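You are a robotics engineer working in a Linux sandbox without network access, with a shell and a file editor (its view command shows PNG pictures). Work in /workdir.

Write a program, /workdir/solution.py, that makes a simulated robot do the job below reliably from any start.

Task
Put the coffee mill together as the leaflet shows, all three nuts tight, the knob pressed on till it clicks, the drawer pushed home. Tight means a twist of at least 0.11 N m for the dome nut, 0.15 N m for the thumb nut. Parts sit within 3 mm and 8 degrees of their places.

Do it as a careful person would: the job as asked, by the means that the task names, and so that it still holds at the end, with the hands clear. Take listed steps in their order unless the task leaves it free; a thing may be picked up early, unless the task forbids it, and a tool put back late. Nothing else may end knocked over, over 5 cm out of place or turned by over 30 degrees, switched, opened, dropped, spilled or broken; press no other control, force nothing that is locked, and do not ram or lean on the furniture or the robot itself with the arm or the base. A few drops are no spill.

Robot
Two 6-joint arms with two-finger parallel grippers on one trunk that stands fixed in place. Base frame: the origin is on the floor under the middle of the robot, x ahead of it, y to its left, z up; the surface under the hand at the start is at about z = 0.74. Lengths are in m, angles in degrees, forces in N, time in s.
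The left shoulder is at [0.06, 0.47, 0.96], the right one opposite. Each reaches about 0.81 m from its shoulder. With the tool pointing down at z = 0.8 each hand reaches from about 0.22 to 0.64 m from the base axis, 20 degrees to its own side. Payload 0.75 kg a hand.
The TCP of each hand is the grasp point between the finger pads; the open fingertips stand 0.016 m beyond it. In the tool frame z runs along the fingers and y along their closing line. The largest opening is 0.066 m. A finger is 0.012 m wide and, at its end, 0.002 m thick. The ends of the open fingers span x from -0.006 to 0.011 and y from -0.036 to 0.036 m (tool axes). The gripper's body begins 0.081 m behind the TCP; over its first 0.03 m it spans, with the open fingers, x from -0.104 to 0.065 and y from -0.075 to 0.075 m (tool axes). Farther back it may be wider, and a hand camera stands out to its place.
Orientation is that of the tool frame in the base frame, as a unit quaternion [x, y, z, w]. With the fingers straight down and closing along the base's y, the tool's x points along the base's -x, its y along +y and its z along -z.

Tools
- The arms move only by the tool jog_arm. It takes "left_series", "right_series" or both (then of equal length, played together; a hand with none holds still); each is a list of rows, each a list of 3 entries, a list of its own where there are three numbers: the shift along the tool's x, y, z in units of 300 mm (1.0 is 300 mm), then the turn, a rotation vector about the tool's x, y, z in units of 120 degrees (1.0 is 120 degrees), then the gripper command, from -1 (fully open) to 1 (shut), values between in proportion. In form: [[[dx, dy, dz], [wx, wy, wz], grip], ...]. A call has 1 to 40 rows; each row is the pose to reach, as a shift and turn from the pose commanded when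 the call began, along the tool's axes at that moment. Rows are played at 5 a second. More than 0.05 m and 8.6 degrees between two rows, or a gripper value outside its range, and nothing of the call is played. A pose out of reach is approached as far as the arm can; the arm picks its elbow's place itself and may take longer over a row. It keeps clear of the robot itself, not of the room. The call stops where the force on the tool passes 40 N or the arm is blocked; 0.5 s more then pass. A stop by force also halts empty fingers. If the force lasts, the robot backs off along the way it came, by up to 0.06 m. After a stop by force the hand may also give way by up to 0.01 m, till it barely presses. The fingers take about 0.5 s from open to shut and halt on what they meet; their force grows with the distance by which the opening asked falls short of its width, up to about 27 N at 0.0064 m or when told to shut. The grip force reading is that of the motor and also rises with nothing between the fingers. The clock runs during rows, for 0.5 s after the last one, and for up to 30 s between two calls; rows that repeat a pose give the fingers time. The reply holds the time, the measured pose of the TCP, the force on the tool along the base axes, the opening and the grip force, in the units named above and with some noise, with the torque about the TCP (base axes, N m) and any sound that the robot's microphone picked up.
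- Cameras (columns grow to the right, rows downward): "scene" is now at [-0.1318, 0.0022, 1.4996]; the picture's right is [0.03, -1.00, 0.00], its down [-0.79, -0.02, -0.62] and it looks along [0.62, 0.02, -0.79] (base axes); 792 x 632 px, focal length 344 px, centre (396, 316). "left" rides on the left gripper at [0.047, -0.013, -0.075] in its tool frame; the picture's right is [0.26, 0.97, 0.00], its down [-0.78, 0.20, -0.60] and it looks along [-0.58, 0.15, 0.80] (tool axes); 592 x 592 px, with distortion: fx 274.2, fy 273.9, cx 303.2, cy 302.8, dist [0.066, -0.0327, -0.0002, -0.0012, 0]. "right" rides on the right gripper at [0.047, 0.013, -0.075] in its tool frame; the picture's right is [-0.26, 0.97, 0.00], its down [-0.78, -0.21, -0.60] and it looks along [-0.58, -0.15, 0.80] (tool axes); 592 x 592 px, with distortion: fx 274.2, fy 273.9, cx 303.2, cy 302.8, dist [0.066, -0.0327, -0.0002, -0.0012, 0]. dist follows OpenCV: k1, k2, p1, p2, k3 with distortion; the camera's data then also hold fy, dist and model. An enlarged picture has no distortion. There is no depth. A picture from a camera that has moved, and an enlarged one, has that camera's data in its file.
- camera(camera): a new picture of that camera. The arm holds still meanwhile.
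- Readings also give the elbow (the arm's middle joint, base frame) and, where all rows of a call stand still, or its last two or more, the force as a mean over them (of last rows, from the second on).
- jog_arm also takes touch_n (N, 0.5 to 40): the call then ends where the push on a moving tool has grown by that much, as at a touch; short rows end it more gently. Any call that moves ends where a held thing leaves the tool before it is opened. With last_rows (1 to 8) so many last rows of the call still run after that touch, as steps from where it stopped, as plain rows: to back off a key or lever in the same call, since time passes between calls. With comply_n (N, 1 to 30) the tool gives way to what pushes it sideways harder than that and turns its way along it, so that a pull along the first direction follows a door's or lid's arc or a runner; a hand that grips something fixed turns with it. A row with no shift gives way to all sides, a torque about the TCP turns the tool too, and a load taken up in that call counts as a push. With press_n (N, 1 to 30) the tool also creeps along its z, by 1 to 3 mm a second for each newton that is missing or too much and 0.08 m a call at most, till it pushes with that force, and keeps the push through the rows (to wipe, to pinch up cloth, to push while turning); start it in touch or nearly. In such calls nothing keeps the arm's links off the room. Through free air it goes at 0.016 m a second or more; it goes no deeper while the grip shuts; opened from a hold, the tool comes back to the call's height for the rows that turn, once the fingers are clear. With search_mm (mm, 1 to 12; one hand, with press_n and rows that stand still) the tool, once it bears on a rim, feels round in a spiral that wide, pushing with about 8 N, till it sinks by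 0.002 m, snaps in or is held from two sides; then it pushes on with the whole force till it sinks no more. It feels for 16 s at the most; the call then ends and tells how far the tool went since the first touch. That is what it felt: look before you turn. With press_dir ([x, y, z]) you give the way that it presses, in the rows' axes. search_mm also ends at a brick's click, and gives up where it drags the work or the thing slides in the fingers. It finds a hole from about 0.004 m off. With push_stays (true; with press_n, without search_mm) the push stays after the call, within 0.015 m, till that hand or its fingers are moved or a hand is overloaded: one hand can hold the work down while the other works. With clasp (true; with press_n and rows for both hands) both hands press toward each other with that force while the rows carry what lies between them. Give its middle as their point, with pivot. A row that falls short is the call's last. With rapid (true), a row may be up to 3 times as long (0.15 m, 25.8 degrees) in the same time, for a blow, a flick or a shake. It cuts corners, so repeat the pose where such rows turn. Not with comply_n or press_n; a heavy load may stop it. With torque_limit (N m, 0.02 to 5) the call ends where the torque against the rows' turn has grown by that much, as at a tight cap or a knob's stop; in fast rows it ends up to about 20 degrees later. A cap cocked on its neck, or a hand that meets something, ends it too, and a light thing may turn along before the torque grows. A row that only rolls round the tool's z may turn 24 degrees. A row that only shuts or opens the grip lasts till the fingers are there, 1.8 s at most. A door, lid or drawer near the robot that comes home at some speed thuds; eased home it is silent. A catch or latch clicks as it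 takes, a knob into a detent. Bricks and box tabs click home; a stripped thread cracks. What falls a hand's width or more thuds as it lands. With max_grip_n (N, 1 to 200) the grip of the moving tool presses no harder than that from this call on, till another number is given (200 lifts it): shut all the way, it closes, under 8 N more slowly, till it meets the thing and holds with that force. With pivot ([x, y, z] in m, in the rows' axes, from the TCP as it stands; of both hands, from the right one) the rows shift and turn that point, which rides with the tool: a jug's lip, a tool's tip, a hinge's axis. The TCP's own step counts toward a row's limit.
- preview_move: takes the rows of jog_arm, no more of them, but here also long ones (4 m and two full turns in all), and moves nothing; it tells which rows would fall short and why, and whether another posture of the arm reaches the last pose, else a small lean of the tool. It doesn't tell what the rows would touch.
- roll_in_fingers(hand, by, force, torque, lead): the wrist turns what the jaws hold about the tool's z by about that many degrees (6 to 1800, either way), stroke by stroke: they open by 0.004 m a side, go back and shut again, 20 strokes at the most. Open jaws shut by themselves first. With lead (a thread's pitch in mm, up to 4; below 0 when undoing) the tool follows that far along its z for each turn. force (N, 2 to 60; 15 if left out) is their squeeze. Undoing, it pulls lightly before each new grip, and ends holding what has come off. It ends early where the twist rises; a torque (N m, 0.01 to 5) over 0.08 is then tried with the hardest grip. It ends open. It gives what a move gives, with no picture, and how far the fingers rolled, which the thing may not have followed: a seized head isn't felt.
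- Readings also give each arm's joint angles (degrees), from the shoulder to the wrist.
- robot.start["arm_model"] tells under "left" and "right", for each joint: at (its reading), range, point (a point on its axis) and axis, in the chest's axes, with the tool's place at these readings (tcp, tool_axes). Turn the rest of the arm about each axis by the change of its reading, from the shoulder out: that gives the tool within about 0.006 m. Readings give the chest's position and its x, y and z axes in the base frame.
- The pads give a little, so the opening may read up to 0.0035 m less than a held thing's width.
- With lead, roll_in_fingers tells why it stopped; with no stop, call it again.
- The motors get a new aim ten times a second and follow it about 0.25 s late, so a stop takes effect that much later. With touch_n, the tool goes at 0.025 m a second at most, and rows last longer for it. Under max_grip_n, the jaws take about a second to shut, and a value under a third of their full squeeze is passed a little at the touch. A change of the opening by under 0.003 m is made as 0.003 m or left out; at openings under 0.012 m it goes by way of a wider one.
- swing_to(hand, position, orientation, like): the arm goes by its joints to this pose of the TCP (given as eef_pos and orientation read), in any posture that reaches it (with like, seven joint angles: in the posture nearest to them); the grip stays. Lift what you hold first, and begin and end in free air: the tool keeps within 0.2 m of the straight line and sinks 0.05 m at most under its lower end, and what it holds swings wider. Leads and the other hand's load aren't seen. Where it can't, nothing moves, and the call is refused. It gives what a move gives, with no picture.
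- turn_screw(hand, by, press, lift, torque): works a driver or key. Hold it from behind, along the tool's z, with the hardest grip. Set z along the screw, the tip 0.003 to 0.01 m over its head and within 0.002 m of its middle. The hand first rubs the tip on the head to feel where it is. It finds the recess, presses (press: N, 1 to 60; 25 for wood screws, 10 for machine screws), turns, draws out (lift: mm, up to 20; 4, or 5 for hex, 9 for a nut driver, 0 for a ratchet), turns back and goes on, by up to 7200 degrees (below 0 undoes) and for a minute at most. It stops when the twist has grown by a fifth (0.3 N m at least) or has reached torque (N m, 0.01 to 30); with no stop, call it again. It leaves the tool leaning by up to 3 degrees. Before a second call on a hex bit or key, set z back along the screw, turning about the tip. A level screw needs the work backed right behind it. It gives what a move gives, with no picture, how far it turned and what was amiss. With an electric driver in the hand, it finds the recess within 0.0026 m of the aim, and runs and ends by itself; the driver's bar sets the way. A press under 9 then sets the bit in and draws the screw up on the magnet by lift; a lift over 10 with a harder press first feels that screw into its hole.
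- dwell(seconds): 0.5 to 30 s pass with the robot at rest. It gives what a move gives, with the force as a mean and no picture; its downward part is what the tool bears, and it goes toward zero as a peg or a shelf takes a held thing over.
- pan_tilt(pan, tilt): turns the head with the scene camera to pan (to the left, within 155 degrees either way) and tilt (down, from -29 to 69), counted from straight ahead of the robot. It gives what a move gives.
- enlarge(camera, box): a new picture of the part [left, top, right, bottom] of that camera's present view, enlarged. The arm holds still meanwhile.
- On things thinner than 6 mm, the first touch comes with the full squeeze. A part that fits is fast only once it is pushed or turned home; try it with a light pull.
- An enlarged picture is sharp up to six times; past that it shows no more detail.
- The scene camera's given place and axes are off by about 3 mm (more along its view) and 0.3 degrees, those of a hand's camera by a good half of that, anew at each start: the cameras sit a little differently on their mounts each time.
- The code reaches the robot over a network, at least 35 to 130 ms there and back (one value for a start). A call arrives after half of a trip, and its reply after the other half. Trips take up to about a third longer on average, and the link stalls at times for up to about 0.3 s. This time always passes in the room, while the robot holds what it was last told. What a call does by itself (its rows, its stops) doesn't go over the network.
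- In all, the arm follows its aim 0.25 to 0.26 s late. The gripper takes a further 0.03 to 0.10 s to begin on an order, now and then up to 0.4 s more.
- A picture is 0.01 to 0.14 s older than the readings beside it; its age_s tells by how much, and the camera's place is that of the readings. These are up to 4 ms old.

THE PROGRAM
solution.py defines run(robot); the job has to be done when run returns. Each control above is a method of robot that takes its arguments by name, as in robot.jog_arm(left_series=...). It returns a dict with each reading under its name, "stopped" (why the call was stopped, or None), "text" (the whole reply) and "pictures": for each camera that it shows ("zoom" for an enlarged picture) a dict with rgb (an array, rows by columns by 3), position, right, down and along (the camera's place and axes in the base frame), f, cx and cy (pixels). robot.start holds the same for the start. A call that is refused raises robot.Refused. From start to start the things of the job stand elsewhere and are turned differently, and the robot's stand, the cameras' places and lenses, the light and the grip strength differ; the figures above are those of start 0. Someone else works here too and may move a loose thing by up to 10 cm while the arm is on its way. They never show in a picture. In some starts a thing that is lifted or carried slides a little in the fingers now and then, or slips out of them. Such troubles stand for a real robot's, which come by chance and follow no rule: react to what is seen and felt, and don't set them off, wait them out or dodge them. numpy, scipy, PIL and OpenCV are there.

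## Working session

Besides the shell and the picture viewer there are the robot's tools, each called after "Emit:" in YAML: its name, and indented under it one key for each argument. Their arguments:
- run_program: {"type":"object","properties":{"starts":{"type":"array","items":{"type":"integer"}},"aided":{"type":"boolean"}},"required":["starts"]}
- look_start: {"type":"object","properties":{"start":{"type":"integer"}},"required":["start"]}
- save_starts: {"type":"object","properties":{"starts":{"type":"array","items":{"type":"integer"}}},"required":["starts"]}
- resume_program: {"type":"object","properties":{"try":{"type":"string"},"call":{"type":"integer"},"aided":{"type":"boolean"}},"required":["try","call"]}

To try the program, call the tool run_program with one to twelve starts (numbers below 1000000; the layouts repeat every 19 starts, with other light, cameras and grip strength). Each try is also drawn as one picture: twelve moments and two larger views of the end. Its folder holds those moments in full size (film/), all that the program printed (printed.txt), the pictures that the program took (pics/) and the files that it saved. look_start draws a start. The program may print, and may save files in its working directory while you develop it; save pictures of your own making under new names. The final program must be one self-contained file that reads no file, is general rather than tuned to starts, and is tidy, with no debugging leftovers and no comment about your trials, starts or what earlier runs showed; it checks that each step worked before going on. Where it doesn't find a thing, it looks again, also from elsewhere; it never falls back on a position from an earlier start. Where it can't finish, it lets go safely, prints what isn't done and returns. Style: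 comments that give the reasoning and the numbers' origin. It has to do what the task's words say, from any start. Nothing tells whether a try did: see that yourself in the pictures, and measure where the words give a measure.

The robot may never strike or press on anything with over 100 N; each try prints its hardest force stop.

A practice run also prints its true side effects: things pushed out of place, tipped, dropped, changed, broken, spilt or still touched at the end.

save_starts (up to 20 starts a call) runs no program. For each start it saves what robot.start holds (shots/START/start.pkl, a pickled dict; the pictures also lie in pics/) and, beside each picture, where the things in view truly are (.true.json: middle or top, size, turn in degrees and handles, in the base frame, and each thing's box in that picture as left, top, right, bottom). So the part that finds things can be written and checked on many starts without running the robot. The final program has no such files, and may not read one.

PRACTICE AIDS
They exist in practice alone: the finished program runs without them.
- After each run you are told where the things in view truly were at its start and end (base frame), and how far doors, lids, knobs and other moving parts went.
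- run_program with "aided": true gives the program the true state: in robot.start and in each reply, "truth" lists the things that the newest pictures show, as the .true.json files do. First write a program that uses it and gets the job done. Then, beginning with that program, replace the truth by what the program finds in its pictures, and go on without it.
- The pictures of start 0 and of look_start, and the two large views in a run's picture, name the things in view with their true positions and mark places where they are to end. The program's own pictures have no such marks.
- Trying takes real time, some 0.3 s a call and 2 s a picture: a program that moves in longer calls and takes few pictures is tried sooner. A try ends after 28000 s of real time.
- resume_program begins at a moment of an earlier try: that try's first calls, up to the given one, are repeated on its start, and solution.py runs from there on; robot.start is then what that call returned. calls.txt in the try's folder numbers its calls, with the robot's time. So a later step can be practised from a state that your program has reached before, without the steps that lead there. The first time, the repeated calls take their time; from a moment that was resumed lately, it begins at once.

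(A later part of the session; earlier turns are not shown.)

```bash
cd /workdir; cat src/f_bench.py
```

```text
# ---------------------------------------------------------------- what the robot knows

class Thing:
    """A thing on the table, in a hand or in the mill. local is its pose in its parent's frame."""

    def __init__(self, kind, local=None):
        self.kind, self.local, self.parent = kind, local, None

    @property
    def pose(self):
        return self.local if self.parent is None else self.parent.pose @ self.local

    @property
    def piece(self):
        return self.kind.shape, self.pose

    @property
    def corners(self):
        return carry(self.pose, self.kind.shape.corners)

    def attach(self, parent):
        self.local = self.pose if parent is None else inv(parent.pose) @ self.pose
        self.parent = parent

    def rides_on(self, other):
        return self is other or self.parent is other or isinstance(self.parent, Thing) and self.parent.rides_on(other)


class Doubt:
    """How far a thing may be from where it is believed: shifts in mm and turns in degrees about
    the pivot, all in its parent's frame."""

    def __init__(self, thing, shifts, turns, pivot=None):
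        self.thing, self.pivot = thing, pivot
        six = np.r_[np.ones(3) * shifts * MM, np.ones(3) * turns * DEG]
        self.axes, self.spread = np.eye(6)[six > 0], six[six > 0]

    def local(self, x):
        return nudged(self.thing.local, x @ self.axes, self.pivot)


class Bench:
    """The things and the arms: measures them, and moves the arms clear of them."""

    # The robot's own platform overhangs the table, and a wall stands close on its right.
    PLATFORM_X, PLATFORM_Z, WALL_Y = 0.185, 0.83, -0.6

    def __init__(self, robot):
        self.robot = robot
        self.arms = [Arm(robot, side) for side in ("left", "right")]
        self.things = []
        self.scene_error = np.eye(4)  # takes the scene camera's places to the hands'
        self.facing = 0.0  # the evidence that the drawer's opening is on the side where it is believed to be

    def the(self, kind):
        return next(thing for thing in self.things if thing.kind is kind)

    def tell(self, reply):
        for arm in self.arms:
            arm.note(reply)

    @property
    def placed(self):
        return [thing for thing in self.things if thing.local is not None]

    def other(self, arm):
        return self.arms[arm is self.arms[0]]

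    # -------- measuring

    def snap(self, arm, points=None):
        """A picture by the hand camera, enlarged round the points if there are any."""
        if points is None:
            picture = Picture(self.robot.camera(camera=arm.side)["pictures"][arm.side])
        else:
            pixels = arm.lens.pixels(carry(inv(arm.pose @ arm.mount), points))
            # Enlarging by more than six shows no more detail.
            size = int(np.clip(np.ptp(pixels, axis=0).max() + 16, arm.lens.size[0] / 6, arm.lens.size[0]))
            corner = np.clip((pixels.min(0) + pixels.max(0) - size) / 2, 0, arm.lens.size - size).astype(int)
            box = [*corner.tolist(), *(corner + size).tolist()]
            picture = Picture(self.robot.enlarge(camera=arm.side, box=box)["pictures"]["zoom"])
        arm.settle(picture.given @ inv(arm.given_mount))
        other = self.other(arm)
        picture.pose, picture.fingers = arm.pose @ arm.mount, arm.pieces(arm.pose, arm.gap)[:2] + other.pieces(other.pose, other.gap)
        return picture

    def measure(self, pictures, doubts):
        """Fit the doubted things, with all that rides on them, to the pictures. Tells for each of them
        what share of its edges was found."""
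        ends = np.cumsum([len(doubt.spread) for doubt in doubts])
        slots = {doubt.thing: (doubt, slice(end - len(doubt.spread), end)) for doubt, end in zip(doubts, ends)}
        spread = np.concatenate([doubt.spread for doubt in doubts])

        def where(thing, x):
            local = slots[thing][0].local(x[slots[thing][1]]) if thing in slots else thing.local
            return local if thing.parent is None else where(thing.parent, x) @ local

        sights = {thing: [] for thing in self.placed if any(thing.rides_on(root) for root in slots)}
        for picture in pictures:
            back = inv(picture.pose)
            places = {thing: lambda x, thing=thing, back=back: back @ where(thing, x) for thing in self.placed}
            hands = [(shape, lambda x, at=back @ at: at, 0.3 * MM) for shape, at in picture.fingers]
            for thing, own in sights.items():
                screens = [(t.kind.shape, place, 0.4 * MM) for t, place in places.items() if t is not thing]
                view = picture.coarse(thing.pose[:3, 3], thing.kind.shape.rough)
                own.append(Sight(view, thing.kind.shape, places[thing], screens + hands))
        x = np.zeros(len(spread))
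        for root, (_, slot) in slots.items():
            riders = [sight for thing, own in sights.items() if thing.rides_on(root) for sight in own]
            x = search(riders, x, np.diag(spread)[slot])
        x, _ = refine(sum(sights.values(), []), x, spread)
        self.fitted(pictures, sights, x, slots)  # dev
        for thing, (doubt, slot) in slots.items():
            thing.local = doubt.local(x[slot])
        found = {thing: np.average([s.support for s in own], weights=[len(s.points) + 1e-6 for s in own])
                 for thing, own in sights.items()}
        if found.get(self.the(CASE), 0) > 0.6:
            self.see_opening(pictures[0])
        return found

    def sight(self, picture, shape, at, but=(), solid=True):
        """The edges that a shape at a pose would show past the hands and all things but some."""
        back = inv(picture.pose)
        screens = [(other, lambda x, there=back @ there: there, -0.5 * MM) for other, there in self.obstacles(*but) + picture.fingers]
        sight = Sight(picture, shape, lambda x: back @ at, screens, solid)
        sight.sample(NONE)
        return sight

    def shown(self, picture, shape, at, *but):
        """The share of a shape's edges in a picture that nothing else hides."""
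        bare, screened = Sight(picture, shape, lambda x: inv(picture.pose) @ at), self.sight(picture, shape, at, but)
        for sight in (bare, screened):
            sight.sample(NONE, 10 ** 4)
        return len(screened.points) / (len(bare.points) + 1)

    def see_opening(self, picture):
        """The case's two long walls differ only by the opening. Weigh what the picture shows of them."""
        for sign, turn in ((1, 0), (-1, np.pi)):
            sight = self.sight(picture, OPENING, self.the(CASE).pose @ spin(z=turn), solid=False)
            self.facing += sign * len(sight.points) * (sight.likeness(NONE, 2)[0] - 0.35)
            if len(sight.points): print('  opening', sign, len(sight.points), sight.likeness(NONE, 2)[0].round(2), round(self.facing))  # dev

    def face_case(self):
        """Turn the case's frame about if the opening has shown up on the other side."""
        case = self.the(CASE)
        if self.facing < 0:
            self.facing, case.local = -self.facing, case.local @ spin(z=np.pi)
            for thing in self.things:
                if thing.parent is case:
                    thing.local = spin(z=np.pi) @ thing.local

    def evidence(self, picture, shape, places, but):
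        """How much a picture speaks for a shape at each of the poses; 0 where it would be hidden."""
        sights = [self.sight(picture, shape, at, [but]) for at in places]
        moves = np.array(list(product((-3, 0, 3), repeat=2)))
        return np.array([len(sight.points) * (sight.likeness(NONE, 2, moves).max() - 0.3) for sight in sights])

    # -------- keeping clear

    def obstacles(self, *but):
        return [thing.piece for thing in self.placed if not any(thing.rides_on(other) for other in but)]

    def clearance(self, arm, q, gap, obstacles, enough):
        """Room round an arm with its load: to the table, and to everything else."""
        pieces = arm.body(q, gap)
        pieces += [(thing.kind.shape, arm.links.forward(q) @ thing.local) for thing in self.things if thing.parent is arm]
        x, y, z = np.vstack([carry(at, shape.corners) for shape, at in pieces]).T
        room = min(np.maximum(x - self.PLATFORM_X, z - self.PLATFORM_Z).min(), y.min() - self.WALL_Y, enough)
        return z.min() - TABLE, gap_between(pieces, obstacles, room)

    def travel(self, arm, tool, alone=True):
        """Take an arm to a tool pose by its joints, raised as far as it takes to pass over everything.
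        It always ends by lowering, which leaves the shoulder ready for a descent."""
        other = self.other(arm)
        if alone:
            self.park(other)
        first, last = arm.posture, arm.reach(tool)
        obstacles = self.obstacles(arm) + other.body(other.posture, other.gap)

        def room(q):
            return min(self.clearance(arm, q, max(arm.gap, arm.opening), obstacles, 0.03))

        def leg(a, b, wanted):
            """The postures between a and b, 3 degrees apart in the main joints, if they all have that room."""
            path = np.linspace(a, b, int(np.abs((b - a) * [1, 1, 1, 0.5, 0.5, 0.25]).max() / DEG / 3) + 2)
            return list(path) if all(room(q) > wanted for q in path[1:]) else None

        def lifts(q, wanted, least):
            """Ways up from a posture: straight where the arm reaches that, and by the shoulder alone."""
            tops = [(rise, top) for rise in (0, 0.03, 0.07, 0.12, 0.18)[least:] for top in (
                arm.links.inverse(shift(z=rise) @ arm.links.forward(q)), q + arm.SHOULDER * rise / 0.42)[:1 + (rise > 0)]]
            ways = [(rise, leg(q, top, wanted)) for rise, top in tops if arm.links.margin(top - arm.zero) > 0 or not rise]
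            return [(rise, way) for rise, way in ways if way]

        # On the way across, the arm may be up to 20 mm off its path.
        ends = room(first) - 0.004, room(last) - 0.004
        for wanted in (0.025, 0.012, min(0.006, *ends)):
            ways = product(lifts(first, min(wanted, ends[0]), 0), lifts(last, min(wanted, ends[1]), 1))
            for (_, up), (_, down) in sorted(ways, key=lambda way: (way[0][0] + way[1][0]) * (1 if wanted > 0.01 else -1)):
                across = leg(up[-1], down[-1], wanted)
                if across:
                    return arm.follow(up[1:] + across[1:-1] + down[::-1])
        raise Trouble(f"no free way for the {arm.side} arm")

    def retreat(self, arm, least=0.02):
        """Go straight up till the hand and its load are well clear of everything."""
        obstacles = self.obstacles(arm)
        for height in np.arange(least, 0.17, 0.01):
            q = arm.links.inverse(shift(z=height) @ arm.pose)
            if np.isnan(q).any() or min(self.clearance(arm, q, arm.OPEN, obstacles, 0.02)) >= 0.02:
                break
        arm.rise(height)

    @staticmethod
    def withdraw(arm):
        """Draw the fingers back along their length."""
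        arm.line(arm.pose @ shift(z=-0.05), 0.06)

    @staticmethod
    def parking(arm):
        """High up beside the work, where the hand hides nothing from the scene camera."""
        return standing(0.4, 0.43 * np.sign(arm.links.shoulder[1]), TABLE + 0.31) @ spin(y=np.pi)

    def parked(self, arm):
        return norm(offset(arm.pose, self.parking(arm)) * [1, 1, 1, 0.1, 0.1, 0.1]) < 0.05

    def park(self, arm):
        if not self.parked(arm):
            self.travel(arm, self.parking(arm), alone=False)

    def viewpoint(self, arm, point, distance, turn=0.0, tilt=20 * DEG):
        """A tool pose that points at point from a distance, or a little more if there is no room, with
        its azimuth about turn off the line from the shoulder and about that tilt. None if there is none."""
        way = point - arm.links.shoulder
        wishes = sorted(product(np.arange(-90, 91, 15) * DEG, np.arange(-20, 61, 10) * DEG),
                        key=lambda w: 0.5 * (w[0] - turn) ** 2 + (w[1] - tilt) ** 2)
        obstacles = self.obstacles(arm)
        for more, (azimuth, lean) in product((0, 0.03, 0.06), wishes):
            tool = standing(*point, np.arctan2(way[1], way[0]) + azimuth) @ spin(y=np.pi - lean) @ shift(z=-distance - more)
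            if arm.strain(tool) < 2.5 and min(self.clearance(arm, arm.reach(tool), arm.OPEN, obstacles, 0.04)) > 0.03:
                return tool
        return None

    # -------- calibration

    def calibrate(self):
        """The joints read up to a few degrees wrong, by the same amount throughout. Each hand looks at
        the case from three sides; the offsets are those that make all views agree that it stands
        level on the table, near where the scene camera saw it."""
        case = self.the(CASE)
        seen, views = case.local, []
        for arm in self.arms:
            count = 0
            for turn, tilt in ((0, 25), (45, 15), (-45, 30), (0, 10), (20, 40)):
                tool = self.viewpoint(arm, carry(case.local, [0, 0, 0.08]), 0.15, turn * DEG, tilt * DEG)
                if count == 3 or tool is None:
                    break
                self.travel(arm, tool)
                picture, before = self.snap(arm), case.local
                wrist = carry(arm.pose, [0, 0, -arm.links.hand])
                doubt = Doubt(case, 4, 1.0, carry(before, [0, 0, 0.08])) if count else Doubt(case, 6, 3, wrist)
                support = self.measure([picture], [doubt])[case]
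                found, case.local = inv(arm.pose) @ case.local, before
                if support > 0.6:
                    count += 1
                    views.append((arm, arm.read, arm.joints, found))
                    case.local = self.solve_offsets(views, seen)
            if count < 2:
                raise Trouble(f"the {arm.side} camera does not make out the case")
        self.scene_error = shift(*offset(seen, case.local)[:2])
        for thing in self.placed:
            if thing is not case:
                thing.local = self.scene_error @ thing.local

    def solve_offsets(self, views, seen):
        def case_at(x):
            return nudged(seen, np.r_[x[12:14], 0, 0, 0, x[14]])

        def errors(x):
            zeros = dict(zip(self.arms, x[:12].reshape(2, 6)))
            misses = [offset(case_at(x), arm.corrected(read, joints, zeros[arm]) @ found)
                      for arm, read, joints, found in views]
            # A view is good to about 1 mm and 0.35 degrees.
            return np.r_[x / spread, np.ravel(np.array(misses) / ([MM] * 3 + [0.35 * DEG] * 3))]

        spread = np.r_[np.tile([0.5, 0.5, 0.5, 3, 3, 3], 2) * DEG, 7 * MM, 7 * MM, DEG]
        result = least_squares(errors, np.zeros(15), x_scale=spread, loss="soft_l1", f_scale=2)
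        print('calib', (result.x[:12] / DEG).round(2), (result.x[12:14] / MM).round(1), result.fun[15:].reshape(-1, 6)[-1].round(1))  # dev
        for arm, zero in zip(self.arms, result.x[:12].reshape(2, 6)):
            arm.zero = zero
            arm.settle(arm.read)
        return case_at(result.x)
```

```bash
cd /workdir; cat src/g_survey.py
```

```text
# ---------------------------------------------------------------- finding things

class Survey:
    """Finds the table, and on it the things whose place is not known."""

    # Large things come first: what they cover is then no longer mistaken for a small thing.
    ROUNDS = ((LEAFLET,), (CASE,), (HOPPER, BLOCK), (DRAWER, KNOB, RING, CRANK),
              (COLLAR, DOME_NUT, SPRING, BUSH, THUMB_NUT, THUMB_NUT), (CONE,))

    def __init__(self, bench):
        self.bench, self.edges, self.refuted = bench, None, []
        self.eye = np.array(bench.robot.start["pictures"]["scene"]["position"])
        bench.things = [Thing(kind) for kinds in self.ROUNDS for kind in kinds]

    def on_table(self, points, margin):
        """Which of the points are over the table, by at least margin."""
        return (points[..., :2] @ self.edges[:, :2].T + self.edges[:, 2] < -margin).all(-1)

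    def scene(self):
        """The table as the scene camera sees it, pieced together from four times enlarged tiles."""
        robot = self.bench.robot
        whole = Picture(robot.camera(camera="scene")["pictures"]["scene"])
        pixels = whole.pixels(carry(inv(whole.pose), list(product((0.18, 0.8), (-0.6, 0.7), (TABLE, TABLE + 0.1)))))
        low, high, tile = np.maximum(pixels.min(0), 0), np.minimum(pixels.max(0), whole.size), whole.size // 4
        count = np.ceil((high - low) / tile).astype(int)
        first = np.clip((low + high - count * tile) // 2, 0, whole.size - count * tile).astype(int)
        tiles = []
        for row, column in np.ndindex(*count[::-1]):
            (left, top), (right, bottom) = first + tile * (column, row), first + tile * (column + 1, row + 1)
            part = robot.enlarge(camera="scene", box=[int(n) for n in (left, top, right, bottom)])["pictures"]["zoom"]
            # Each tile is exposed by itself, so its brighter half is matched to the whole picture.
            small = cv2.resize(part["rgb"], tuple(tile), interpolation=cv2.INTER_AREA) + 1.0
            gains = (whole.rgb[top:bottom, left:right] + 1.0) / small
            gain = np.median(gains[small.sum(2) >= np.median(small.sum(2))], 0)
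            tiles.append({**part, "rgb": np.clip(part["rgb"] * gain, 0, 255).astype(np.uint8)})
        rows = [np.hstack([part["rgb"] for part in tiles[n:n + count[0]]]) for n in range(0, len(tiles), count[0])]
        return Picture({**tiles[0], "rgb": np.vstack(rows)})

    def find_table(self, picture):
        """The table's outline is the hull of the largest stretch of wood."""
        cell = 4 * MM
        wood = (picture.from_above(picture.colours()["wood"], TABLE, cell) > 0.5).astype(np.uint8)
        count, labels, stats, _ = cv2.connectedComponentsWithStats(cv2.morphologyEx(
            cv2.morphologyEx(wood, cv2.MORPH_CLOSE, np.ones((3, 3))), cv2.MORPH_OPEN, np.ones((7, 7))))
        if count < 2:
            raise Trouble("the table is not to be seen")
        self.edges = ConvexHull(np.argwhere(labels == 1 + stats[1:, cv2.CC_STAT_AREA].argmax()) * cell + FIELD[0]).equations

    @staticmethod
    def on_top(top, points):
        return (np.abs(carry(inv(top.pose), points)[..., :2]) < top.kind.shape.high[:2] + 2 * MM).all(-1)

    def perches(self, thing):
        """Where else a thing may be that was taken to be on the table: on a top, in the same line of sight."""
        sight = self.eye - carry(thing.pose, thing.kind.mark)
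        for top in self.bench.placed:
            rise = TABLE + TOPS.get(top.kind, 0) - thing.corners[:, 2].min()
            place = shift(*sight * rise / sight[2]) @ thing.pose
            if top is not thing and rise > 8 * MM and self.on_top(top, carry(place, thing.kind.shape.middle)):
                yield place

    def spots(self, picture, mask, kind, height, top):
        """The few places where a kind's mark may be: peaks of a mask at that height."""
        cell = max(kind.patch / 6, 1.5 * MM)
        share = cv2.GaussianBlur(picture.from_above(mask, TABLE + height, cell), (0, 0), 0.7 * kind.patch / cell)
        peaks = (share > 0.06) & (share >= cv2.dilate(share, np.ones((9, 9))))
        places = (np.argwhere(peaks) * cell + FIELD[0])[np.argsort(-share[peaks])]
        places = np.c_[places, np.full(len(places), TABLE + height)]
        places = places[self.on_top(top, places) if top else self.on_table(places, 0.012)]
        if kind.grips:
            # The parts are within the arms' reach.
            places = places[np.any([np.linalg.norm(places - arm.links.shoulder, axis=1) < 0.83 for arm in self.bench.arms], 0)]
        places = places[:40]
        return [place for n, place in enumerate(places) if all(norm(place - p) > kind.patch for p in places[:n])][:12 if kind is CONE else 6]

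    @staticmethod
    def rough(picture, kind, rest, spot):
        """The best pose with the mark near spot, by trying all turns and shifts in a small picture."""
        shape = kind.shape
        part = picture.around(spot, shape.radius + norm(kind.mark - shape.middle), 70)
        back, rest = inv(part.pose), shift(*-carry(rest, kind.mark)) @ rest
        rates = np.array([part.pixels(carry(back, spot + step)) - part.pixels(carry(back, spot)) for step in np.eye(3)[:2] * MM])
        reach = (0.9 * kind.patch + 3 * MM) / MM
        steps = np.array(list(product(np.linspace(-reach, reach, 15), repeat=2)))
        period = kind.period if lean_of(rest) < DEG or lean_of(rest) > 179 * DEG else 2 * np.pi
        found = []
        # The leaflet faces the robot.
        for yaw in np.arange(-150, -29, 5) * DEG if kind is LEAFLET else np.arange(0, max(period, DEG), 10 * DEG):
            at = standing(*spot, yaw) @ rest
            sight = Sight(part, shape, lambda x, at=at: back @ at)
            sight.sample(NONE, 90)
            scores = sight.likeness(NONE, 4, steps @ rates)
            found.append((scores.max(), shift(*steps[scores.argmax()] * MM) @ at))
        return max(found, key=lambda guess: guess[0])

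    def fine(self, picture, kind, guess):
        """Fit a guess. Tells how well the edges then agree, and the pose."""
        middle = carry(guess, kind.shape.middle)
        part = picture.around(middle, kind.shape.radius, 150)
        back = inv(part.pose)
        doubt = Doubt(Thing(kind, guess), np.array([1, 1, 0]) * (1 + 0.04 * kind.shape.radius / MM), (0, 0, 4), middle)
        screens = [(shape, lambda x, at=back @ at: at, MM) for shape, at in self.bench.obstacles() + picture.fingers]
        sight, whole = (Sight(part, kind.shape, lambda x: back @ doubt.local(x), s) for s in (screens, []))
        x = refine([sight], search([sight], np.zeros(3), np.diag(doubt.spread), 900), doubt.spread, (3, 2, 1.5))[0]
        sight.sample(x, 10 ** 4)
        whole.sample(x, 10 ** 4)
        # What is mostly hidden counts for less, and so does what leaves clear edges unexplained.
        shown = min(len(sight.points) / max(0.6 * len(whole.points), 1), 1)
        drawn = np.zeros(part.rgb.shape[:2], np.uint8)
        drawn[tuple(np.rint(part.pixels(carry(sight.place(x), sight.points))).astype(int).T[::-1])] = 1
        edges = part.edge_maps(0).max(0) ** 4 * cv2.dilate(part.covered([(kind.shape, doubt.local(x))]), np.ones((13, 13)))
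        explained = (edges * cv2.dilate(drawn, np.ones((5, 5)))).sum() / (edges.sum() + 1e-6)
        return sight.likeness(x, 0)[0] * shown * (0.5 + 0.5 * explained), doubt.local(x)

    def find(self, picture, rounds=ROUNDS + ROUNDS[3:], top=None, former=()):
        """Seek in a picture all things whose place is not known: on the table, or on a top. former lists
        the kinds and poses of things that have been seen before."""
        def others():
            return [thing.piece for thing in self.bench.placed if thing is not top]

        colours, floor = picture.colours(), TOPS[top.kind] if top else 0
        for kinds in rounds:
            missing = [thing for thing in self.bench.things if thing.local is None and thing.kind in kinds]
            if not missing:
                continue
            free, found = cv2.dilate(picture.covered(others() + picture.fingers), np.ones((9, 9))) == 0, []
            if top:
                # A top is plain, so whatever differs from it is a candidate.
                free &= picture.covered([top.piece]) > 0
                colours = dict.fromkeys(colours, np.abs(picture.rgb - np.median(picture.rgb[free], 0)).sum(2) > 50)
            for kind in {thing.kind for thing in missing}:
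                guesses = [self.rough(picture, kind, rest, spot) for rest in kind.rests for spot in self.spots(
                    picture, colours[kind.colour] & free, kind, floor + carry(rest, kind.mark)[2], top)]
                guesses += [(np.inf, at) for sort, at in former if sort is kind]
                for _, guess in sorted(guesses, key=lambda guess: -guess[0])[:10]:
                    score, place = self.fine(picture, kind, guess)
                    # Parts mostly stand upright, and a place that a close look has refuted is less likely.
                    score -= 0.04 * (lean_of(place) > 30 * DEG and kind is not KNOB) + 0.1 * sum(
                        sort is kind and norm(offset(at, place)[:3]) < 0.015 for sort, at in self.refuted)
                    found.append((score, kind, place))
            for score, kind, place in sorted(found, key=lambda f: -f[0]):
                thing = next((thing for thing in missing if thing.kind is kind and thing.local is None), None)
                self.rated(score, kind, place, thing)  # dev
                middle = carry(place, [kind.shape.middle])
                taken = any(shape.distance(carry(inv(at), middle), 1) < 4 * MM for shape, at in others())
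                # True fits score 0.4 to 0.8, the leaflet with its print 0.33 or more; false ones stay under 0.3.
                if thing and not taken and score > (0.2 if kind is LEAFLET else 0.32):
                    thing.local = place

    @property
    def missing(self):
        return [thing for thing in self.bench.things if thing.local is None]

    def overview(self):
        """Forget where the loose things were, and find them anew with the scene camera."""
        bench, case = self.bench, self.bench.the(CASE)
        for arm in bench.arms:
            bench.park(arm)
        bench.tell(bench.robot.pan_tilt(pan=0, tilt=48))
        picture = self.scene()
        if self.edges is None:
            self.find_table(picture)
        loose = {thing: thing.local for thing in bench.placed if thing.parent is None and thing.kind.grips}
        riders = [thing for thing in bench.things if thing is not case and thing.rides_on(case)]
        bench.things = [thing for thing in bench.things if thing not in riders]
        for thing in loose:
            thing.local = None
        self.find(picture, self.ROUNDS[:2])
        bench.things += riders
        if case in loose:
            # The mill may hide much of the case, and it looks the same from both ends.
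            flips = [loose[case]] if case.local is None else [case.local, case.local @ spin(z=np.pi)]
            case.local = min(flips, key=lambda flip: abs(offset(flip, loose[case])[5]))
        if case.local is None:
            raise Trouble("the case is not to be seen")
        bench.see_opening(picture)
        self.find(picture, former=[(thing.kind, inv(bench.scene_error) @ at) for thing, at in loose.items()])
        for thing in loose.keys() & set(self.missing):
            # What is merely hidden now still is where it was.
            if bench.shown(picture, thing.kind.shape, loose[thing]) < 0.7:
                thing.local = loose[thing]
        for thing in bench.placed:
            if thing.parent is None and (thing not in loose or thing.local is not loose[thing]) and thing.kind.grips:
                thing.local = bench.scene_error @ thing.local

    def look_closer(self):
        """Seek what is still missing with the hand cameras: in the blind spots, then on the tops."""
        bench = self.bench
        tops = [(top.pose[:3, 3] + UP * TOPS[top.kind], top) for top in bench.placed if top.kind in TOPS]
        for point, top in [(point, None) for point in self.blind_spots()] + tops:
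            for arm in sorted(bench.arms, key=lambda arm: norm(arm.links.shoulder - point)):
                tool = bench.viewpoint(arm, point, 0.2, tilt=5 * DEG) if any(t.kind.grips for t in self.missing) else None
                if tool is not None:
                    bench.travel(arm, tool)
                    self.find(bench.snap(arm), top=top)

    def blind_spots(self):
        """Where the scene camera cannot look: behind the taller things, and at the foot of the platform."""
        eye = self.eye
        tops = [carry(thing.pose, thing.kind.shape.middle * [1, 1, 0]) + UP * height for thing in self.bench.placed
                for kind, height in ((CASE, 0.11), (HOPPER, 0.05), (DRAWER, 0.05)) if thing.kind is kind and thing.parent is None]
        return [eye + (top - eye) * (eye[2] - TABLE) / (eye[2] - top[2]) for top in tops] + [
            np.array([0.24, y, TABLE]) for y in (0.35, 0.1, -0.1, -0.35)]
```

```bash
cd /workdir; cat src/h_hands.py
```

```text
# ---------------------------------------------------------------- picking and putting

HOVER = 0.045  # a descent this long lets the arm settle on its line, and the camera sees past the part
# Where a thing is to go: to any of the goals, by a descent from height. The hand also has to be free
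# with the thing moved as in "also", and of the pieces in "shun". grips and arms narrow the choice.
Target = namedtuple("Target", "goals height also grips arms shun", defaults=(HOVER, (), None, None, ()))
Plan = namedtuple("Plan", "arm grip goal cost")


class Hands:
    """Chooses how to hold a thing, picks it up and puts it down."""

    def __init__(self, bench, survey):
        self.bench, self.survey = bench, survey

    @staticmethod
    def effort(arm, tools, height):
        """Strain at the tool poses and above them, and a charge for tilting the hand."""
        strain = np.maximum(arm.strain(tools), arm.strain(shift(z=height) @ tools))
        lowest = (tools[..., 2, :3] @ HAND.corners.T).min(-1) + tools[..., 2, 3]
        return np.where(lowest > TABLE, strain + ((np.pi - lean_of(tools)) / (40 * DEG)) ** 2, np.inf)

    def room(self, arm, tool, width, height, obstacles, least=1.5 * MM):
        """The wider of two openings with which the hand can come down on a tool pose, else None."""
        for spare in (16 * MM, 8 * MM)[width == CASE.grips[0].width:]:
            gap = min(width + spare, arm.OPEN)
            rooms = (self.bench.clearance(arm, arm.links.inverse(shift(z=z) @ tool), gap, obstacles, 0.01)
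                     for z in np.r_[0, 0.008, np.arange(0.02, height, 0.02), height])
            if all(table > least - MM and rest > least for table, rest in rooms):
                return gap
        return None

    def plan(self, thing, start, target, limit=np.inf, alone=False):
        """The easiest way to take a thing from start to a target in one grip, or None. With start None
        the thing is held already. With alone, the other things do not count."""
        kind, goals, arms = thing.kind, np.array(target.goals), target.arms or self.bench.arms
        options = target.grips or kind.grips_at(start)
        tools, moves = np.array([grip.tool for grip in options]), [np.eye(4), *target.also]
        costs = np.array([np.mean([self.effort(arm, goals[:, None] @ move @ tools, target.height) for move in moves], 0)
                          + (0 if start is None else self.effort(arm, start @ tools, HOVER)) for arm in arms])
        others, known = [] if alone else self.bench.obstacles(thing, *self.bench.arms), {}

        def free(arm, place, grip, height, shun=()):
            tool = place @ grip.tool
            key = (arm, *tool.round(4).flat)
            if key not in known:
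                itself = [] if start is None else [(kind.shape, place)]
                known[key] = self.room(arm, tool, grip.width, height, [*others, *itself, *shun]) is not None
            return known[key]

        for index in np.argsort(costs, axis=None)[:np.count_nonzero(costs < limit)]:
            a, n, g = np.unravel_index(index, costs.shape)
            arm, grip = arms[a], options[g]
            if (start is None or free(arm, start, grip, HOVER)) and all(
                    free(arm, goals[n] @ move, grip, target.height, target.shun) for move in moves):
                return Plan(arm, grip, goals[n], costs[a, n, g])
        return None

    # -------- taking and letting go

    def close_look(self, arm, thing, shifts, rivals=()):
        """Measure a loose thing in this arm's own frame. rivals are other poses that it may have."""
        def doubt():
            if kind is CASE:
                return Doubt(thing, shifts * 0.8, (0.6, 0.6, 1.5))
            turning = kind.period or not upright(thing.pose)
            return Doubt(thing, (shifts, shifts, 1.5), (0.5, 0.5, shifts if turning else 0), thing.corners.mean(0))

        kind, guesses, fits = thing.kind, [thing.local, *rivals], []
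        points = np.vstack([carry(shift(*side) @ guess, kind.shape.corners) for guess in guesses
                            for side in product((-2 * shifts * MM, 2 * shifts * MM), repeat=2)])
        picture = self.bench.snap(arm, None if kind is CASE else points)
        for thing.local in guesses:
            support = self.bench.measure([picture], [doubt()])[thing]
            # The few edges of a guess that is mostly hidden prove little.
            fits.append((support * min(self.bench.shown(picture, kind.shape, thing.pose, thing) / 0.4, 1), thing.local))
        support, thing.local = max(fits, key=lambda fit: fit[0])
        if support < 0.5:
            thing.local = guesses[0]
            self.survey.refuted.append((kind, guesses[0]))
            raise Trouble(f"the {kind.name} is not where it was seen")

    def pick(self, thing, plan):
        """Close the jaws on a thing. It is looked at again on the way down, as it may have been moved."""
        arm, grip = plan.arm, plan.grip
        arm.opening = arm.OPEN
        for _ in range(3):
            aimed = thing.pose @ grip.tool
            self.bench.travel(arm, shift(z=HOVER) @ aimed)
            self.close_look(arm, thing, 5, self.survey.perches(thing))
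            change = offset(aimed, thing.pose @ grip.tool)
            if norm(change[:2]) < 8 * MM and norm(change[3:]) < 10 * DEG:
                break
        arm.reach(thing.pose @ grip.tool)
        opening = self.room(arm, thing.pose @ grip.tool, grip.width, HOVER, self.bench.obstacles(), least=-2 * MM)
        if opening is None:
            raise Trouble(f"there is no room for the fingers round the {thing.kind.name}")
        arm.opening = opening
        arm.creep(shift(z=18 * MM) @ thing.pose @ grip.tool, fine=0, pace=4 * MM)
        self.close_look(arm, thing, 2)
        tool = thing.pose @ grip.tool
        if arm.creep(tool, fine=np.inf, pace=3 * MM) > 5 * MM:
            raise Trouble(f"the fingers met something above the {thing.kind.name}")
        print('pick', thing.kind.name, arm.side, 'miss', ((inv(tool) @ arm.pose)[:3, 3] / MM).round(1), (rotvec(inv(tool) @ arm.pose) / DEG).round(1))  # dev
        arm.set_opening(0.0)
        print('gap', arm.gap, grip.width)  # dev
        # The pads give, so the opening reads up to 3.5 mm less than the width.
        if not -5 * MM < arm.gap - grip.width < 2.5 * MM:
            raise Trouble(f"the jaws missed the {thing.kind.name}")
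        thing.attach(arm)
        if thing.kind is not CASE:
            # The jaws have drawn the part into their middle.
            thing.local = shift(y=-carry(thing.local @ grip.tool, PAD)[1]) @ thing.local

    def lift(self, thing, plan):
        self.pick(thing, plan)
        self.bench.retreat(plan.arm, HOVER)
        if not self.see_held(thing):
            raise Trouble(f"the {thing.kind.name} has slipped in the fingers")

    @staticmethod
    def held_doubt(thing, scale=1.0):
        """A held thing can slide along the pads and swing about the closing line."""
        return Doubt(thing, np.array([2, 0.5, 2]) * scale, np.array([1.5, 4, 4 if thing.kind.period else 1]) * scale, PAD)

    def see_held(self, thing):
        """Measure how a thing sits in the fingers. Tells whether it could be made out."""
        arm, before, fits = thing.parent, thing.local, []
        if arm.gap < 3 * MM:
            raise Trouble(f"the {thing.kind.name} has slipped out of the fingers")
        # If it is not as it was taken, it may have slid, or swung about the closing line.
        swung = [nudged(before, np.array([0, 0, 0, 0, angle * DEG, 0]), PAD) for angle in range(-80, 81, 20)]
        for guesses, scale, enough in (([before], 1, 0.7), ([before], 3, 0.6), (swung, 3, 0.45)):
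            picture = self.bench.snap(arm, np.vstack([carry(arm.pose @ guess, thing.kind.shape.corners) for guess in guesses]))
            for thing.local in guesses:
                fits.append((self.bench.measure([picture], [self.held_doubt(thing, scale)])[thing] - 0.05 * (guesses is swung), thing.local))
            support, thing.local = max(fits, key=lambda fit: fit[0])
            if support > enough:
                return True
        thing.local = before
        return False

    def let_go(self, arm, *but):
        """Open as wide as there is room for, because the arm swings by 4 mm as it starts upward."""
        others = self.bench.obstacles(*but)
        arm.set_opening(arm.gap + next((spare for spare in (24 * MM, 16 * MM) if self.bench.clearance(
            arm, arm.posture, arm.gap + spare, others, 0.01)[1] > 3 * MM), 10 * MM))
        self.bench.retreat(arm, HOVER)
        arm.opening = arm.OPEN

    def release(self, thing, parent=None):
        arm = thing.parent
        arm.hold()
        thing.attach(parent)
        self.let_go(arm, thing)

    # -------- moving things about the table

    def free_spots(self, thing, rest, keep_out=(), margin=0.03):
        """For each place on the table that is free by a margin, the poses that a thing can have there in that rest.
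        Places near to it, to the mill and to the robot come first."""
        shape = thing.kind.shape
        rest = shift(*-carry(rest, shape.middle)[:2], TABLE) @ rest
        turned = np.array(twins(np.eye(4), 0)) @ rest
        outlines = np.array([carry(spot, shape.skin[::3])[:, :2] for spot in turned])
        others = self.bench.obstacles(thing) + list(keep_out)
        taken = KDTree(np.vstack([carry(at, other.skin)[:, :2] for other, at in others]))
        ends = thing.pose[:2, 3], self.bench.the(CASE).pose[:2, 3]
        places = product(np.arange(0.26, 0.6, 0.03), np.arange(-0.45, 0.46, 0.03))
        for x, y in sorted(places, key=lambda p: norm(p - ends[0]) + norm(p - ends[1]) + 2 * abs(p[0] - 0.33)):
            free = self.survey.on_table(outlines + (x, y), 0.025).all(1)
            free &= np.isinf(taken.query(outlines + (x, y), distance_upper_bound=margin)[0]).all(1)
            spots = list(shift(x, y) @ turned[free])
            if spots and gap_between([(shape, spots[0])], others, 0.02) >= 0.02:
                yield spots

    @staticmethod
    def rest_of(thing):
        return min(thing.kind.rests, key=lambda rest: abs(lean_of(rest) - lean_of(thing.pose)))

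    def set_down(self, thing, goal):
        """Lower a held thing till the table bears it, and let go."""
        arm = thing.parent
        self.bench.travel(arm, shift(z=HOVER) @ goal @ inv(thing.local))
        self.see_held(thing)
        left = arm.creep(shift(z=-3 * MM) @ goal @ inv(thing.local), thing.local[:3, 3], fine=10 * MM, pace=2.5 * MM)
        print('down', left / MM)  # dev
        self.release(thing)
        thing.local = shift(z=TABLE - carry(goal, thing.kind.shape.corners)[:, 2].min()) @ goal

    def set_aside(self, thing, keep_out=(), shun=()):
        """Take a loose thing to a free spot, off the pieces in keep_out, where the hand has room even
        with the pieces in shun."""
        for limit in (6, np.inf):
            for spots in self.free_spots(thing, self.rest_of(thing), keep_out):
                plan = self.plan(thing, thing.pose, Target(spots, shun=shun), limit)
                if plan is not None:
                    self.lift(thing, plan)
                    return self.set_down(thing, plan.goal)
        raise Trouble(f"there is no free spot for the {thing.kind.name}")

    def put_back(self, thing):
        """Set a held thing down on the table: if possible well clear of everything and the right way up,
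        at worst as it hangs in the fingers."""
        arm, grips = thing.parent, [Grip(inv(thing.local), thing.parent.gap)]
        for limit, margin, rest in product((6, np.inf), (0.07, 0.03), [*thing.kind.rests, pose(thing.pose)]):
            # If it has slid, the fingertips may reach the table before it does.
            lowest = min(carry(rest @ at, shape.corners)[:, 2].min() for shape, at in [
                (thing.kind.shape, np.eye(4)), *arm.pieces(grips[0].tool, arm.OPEN)[:2]])
            for spots in self.free_spots(thing, shift(z=2 * MM - lowest) @ rest, margin=margin):
                plan = self.plan(thing, None, Target(spots, grips=grips, arms=[arm]), limit)
                if plan is not None:
                    return self.set_down(thing, plan.goal)
        raise Trouble(f"there is no free spot for the {thing.kind.name}")

    def fetch(self, thing, target):
        """Lift a thing with a grip that suits the target. While there is none, it is first set down
        where another grip or the other hand can take it."""
        if thing.local is None:
            raise Trouble(f"the {thing.kind.name} is not to be seen")
        for _ in range(4):
            plan = self.plan(thing, thing.pose, target)
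            # Setting down and picking up again is reckoned as an effort of 2.
            step = self.relay(thing, target, plan.cost - 2 if plan else np.inf) if plan is None or plan.cost > 4.5 else None
            if step is None and plan is None:
                break
            if step is None:
                print('plan', thing.kind.name, plan.arm.side, round(plan.cost, 2), 'tilt', round(180 - lean_of(thing.pose @ plan.grip.tool) / DEG), round(180 - lean_of(plan.grip.tool) / DEG))  # dev
                self.lift(thing, plan)
                return plan
            print('relay', thing.kind.name, step.arm.side, step.goal[:3, 3] / MM, round(lean_of(step.goal) / DEG), round(step.cost, 1))  # dev
            self.lift(thing, step)
            self.set_down(thing, step.goal)
        self.survey.refuted.append((thing.kind, thing.pose))
        raise Trouble(f"no hand can take the {thing.kind.name} to its place")

    def estimator(self, thing, target):
        """A function that tells for many poses at once the least effort between each and the target.
        Whether the hand has room is checked at the target only."""
        plans = [self.plan(thing, None, target._replace(grips=[grip], arms=[arm]), 10)
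                 for arm, grip in product(self.bench.arms, target.grips)]
        return lambda poses: np.min([np.full(len(poses), np.inf)] + [
            plan.cost + self.effort(plan.arm, poses @ plan.grip.tool, HOVER) for plan in plans if plan], 0)

    def relay(self, thing, target, limit):
        """A plan to the spot by way of which the target is reached with the least effort, if that is under
        limit. Where there is no such spot, the thing is taken to where it is easy to handle."""
        kind, choices = thing.kind, []
        if lean_of(thing.pose) > 150 * DEG:
            # A thing on its head is tipped onto its side, about the line that suits a hand best.
            leaning = [grip for grip in kind.lying_grips if abs(lean_of(grip.tool) - 40 * DEG) < DEG]
            plan = self.plan(thing, None, Target(twins(thing.pose, kind.period), grips=leaning))
            thing.local = plan.goal if plan else thing.local
        there = self.estimator(thing, Target([thing.pose], grips=kind.grips_at(thing.pose)))
        for rest in (rest for rest in kind.rests if lean_of(rest) < lean_of(thing.pose) + 30 * DEG):
            spots = np.array(sum(self.free_spots(thing, rest), []))
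            onward = self.estimator(thing, target._replace(grips=target.grips or kind.grips_at(rest)))(spots)
            handy = np.linalg.norm(np.abs(spots[:, :2, 3]) - (0.35, 0.25), axis=1)
            choices += zip(there(spots), onward, handy, spots)
        best = None
        for first, second, _, spot in sorted(choices, key=lambda choice: choice[0] + choice[1])[:600:3]:
            if first + second >= limit:
                break
            plan = self.plan(thing, thing.pose, Target([spot]), limit - second)
            onward = plan and self.plan(thing, spot, target, limit - plan.cost)
            if onward:
                best, limit = plan, plan.cost + onward.cost - 0.5
        if limit == np.inf:
            spots = [choice[3] for choice in sorted(choices, key=lambda choice: choice[0] + 30 * choice[2])[:100]]
            return self.plan(thing, thing.pose, Target(spots))
        return best
```

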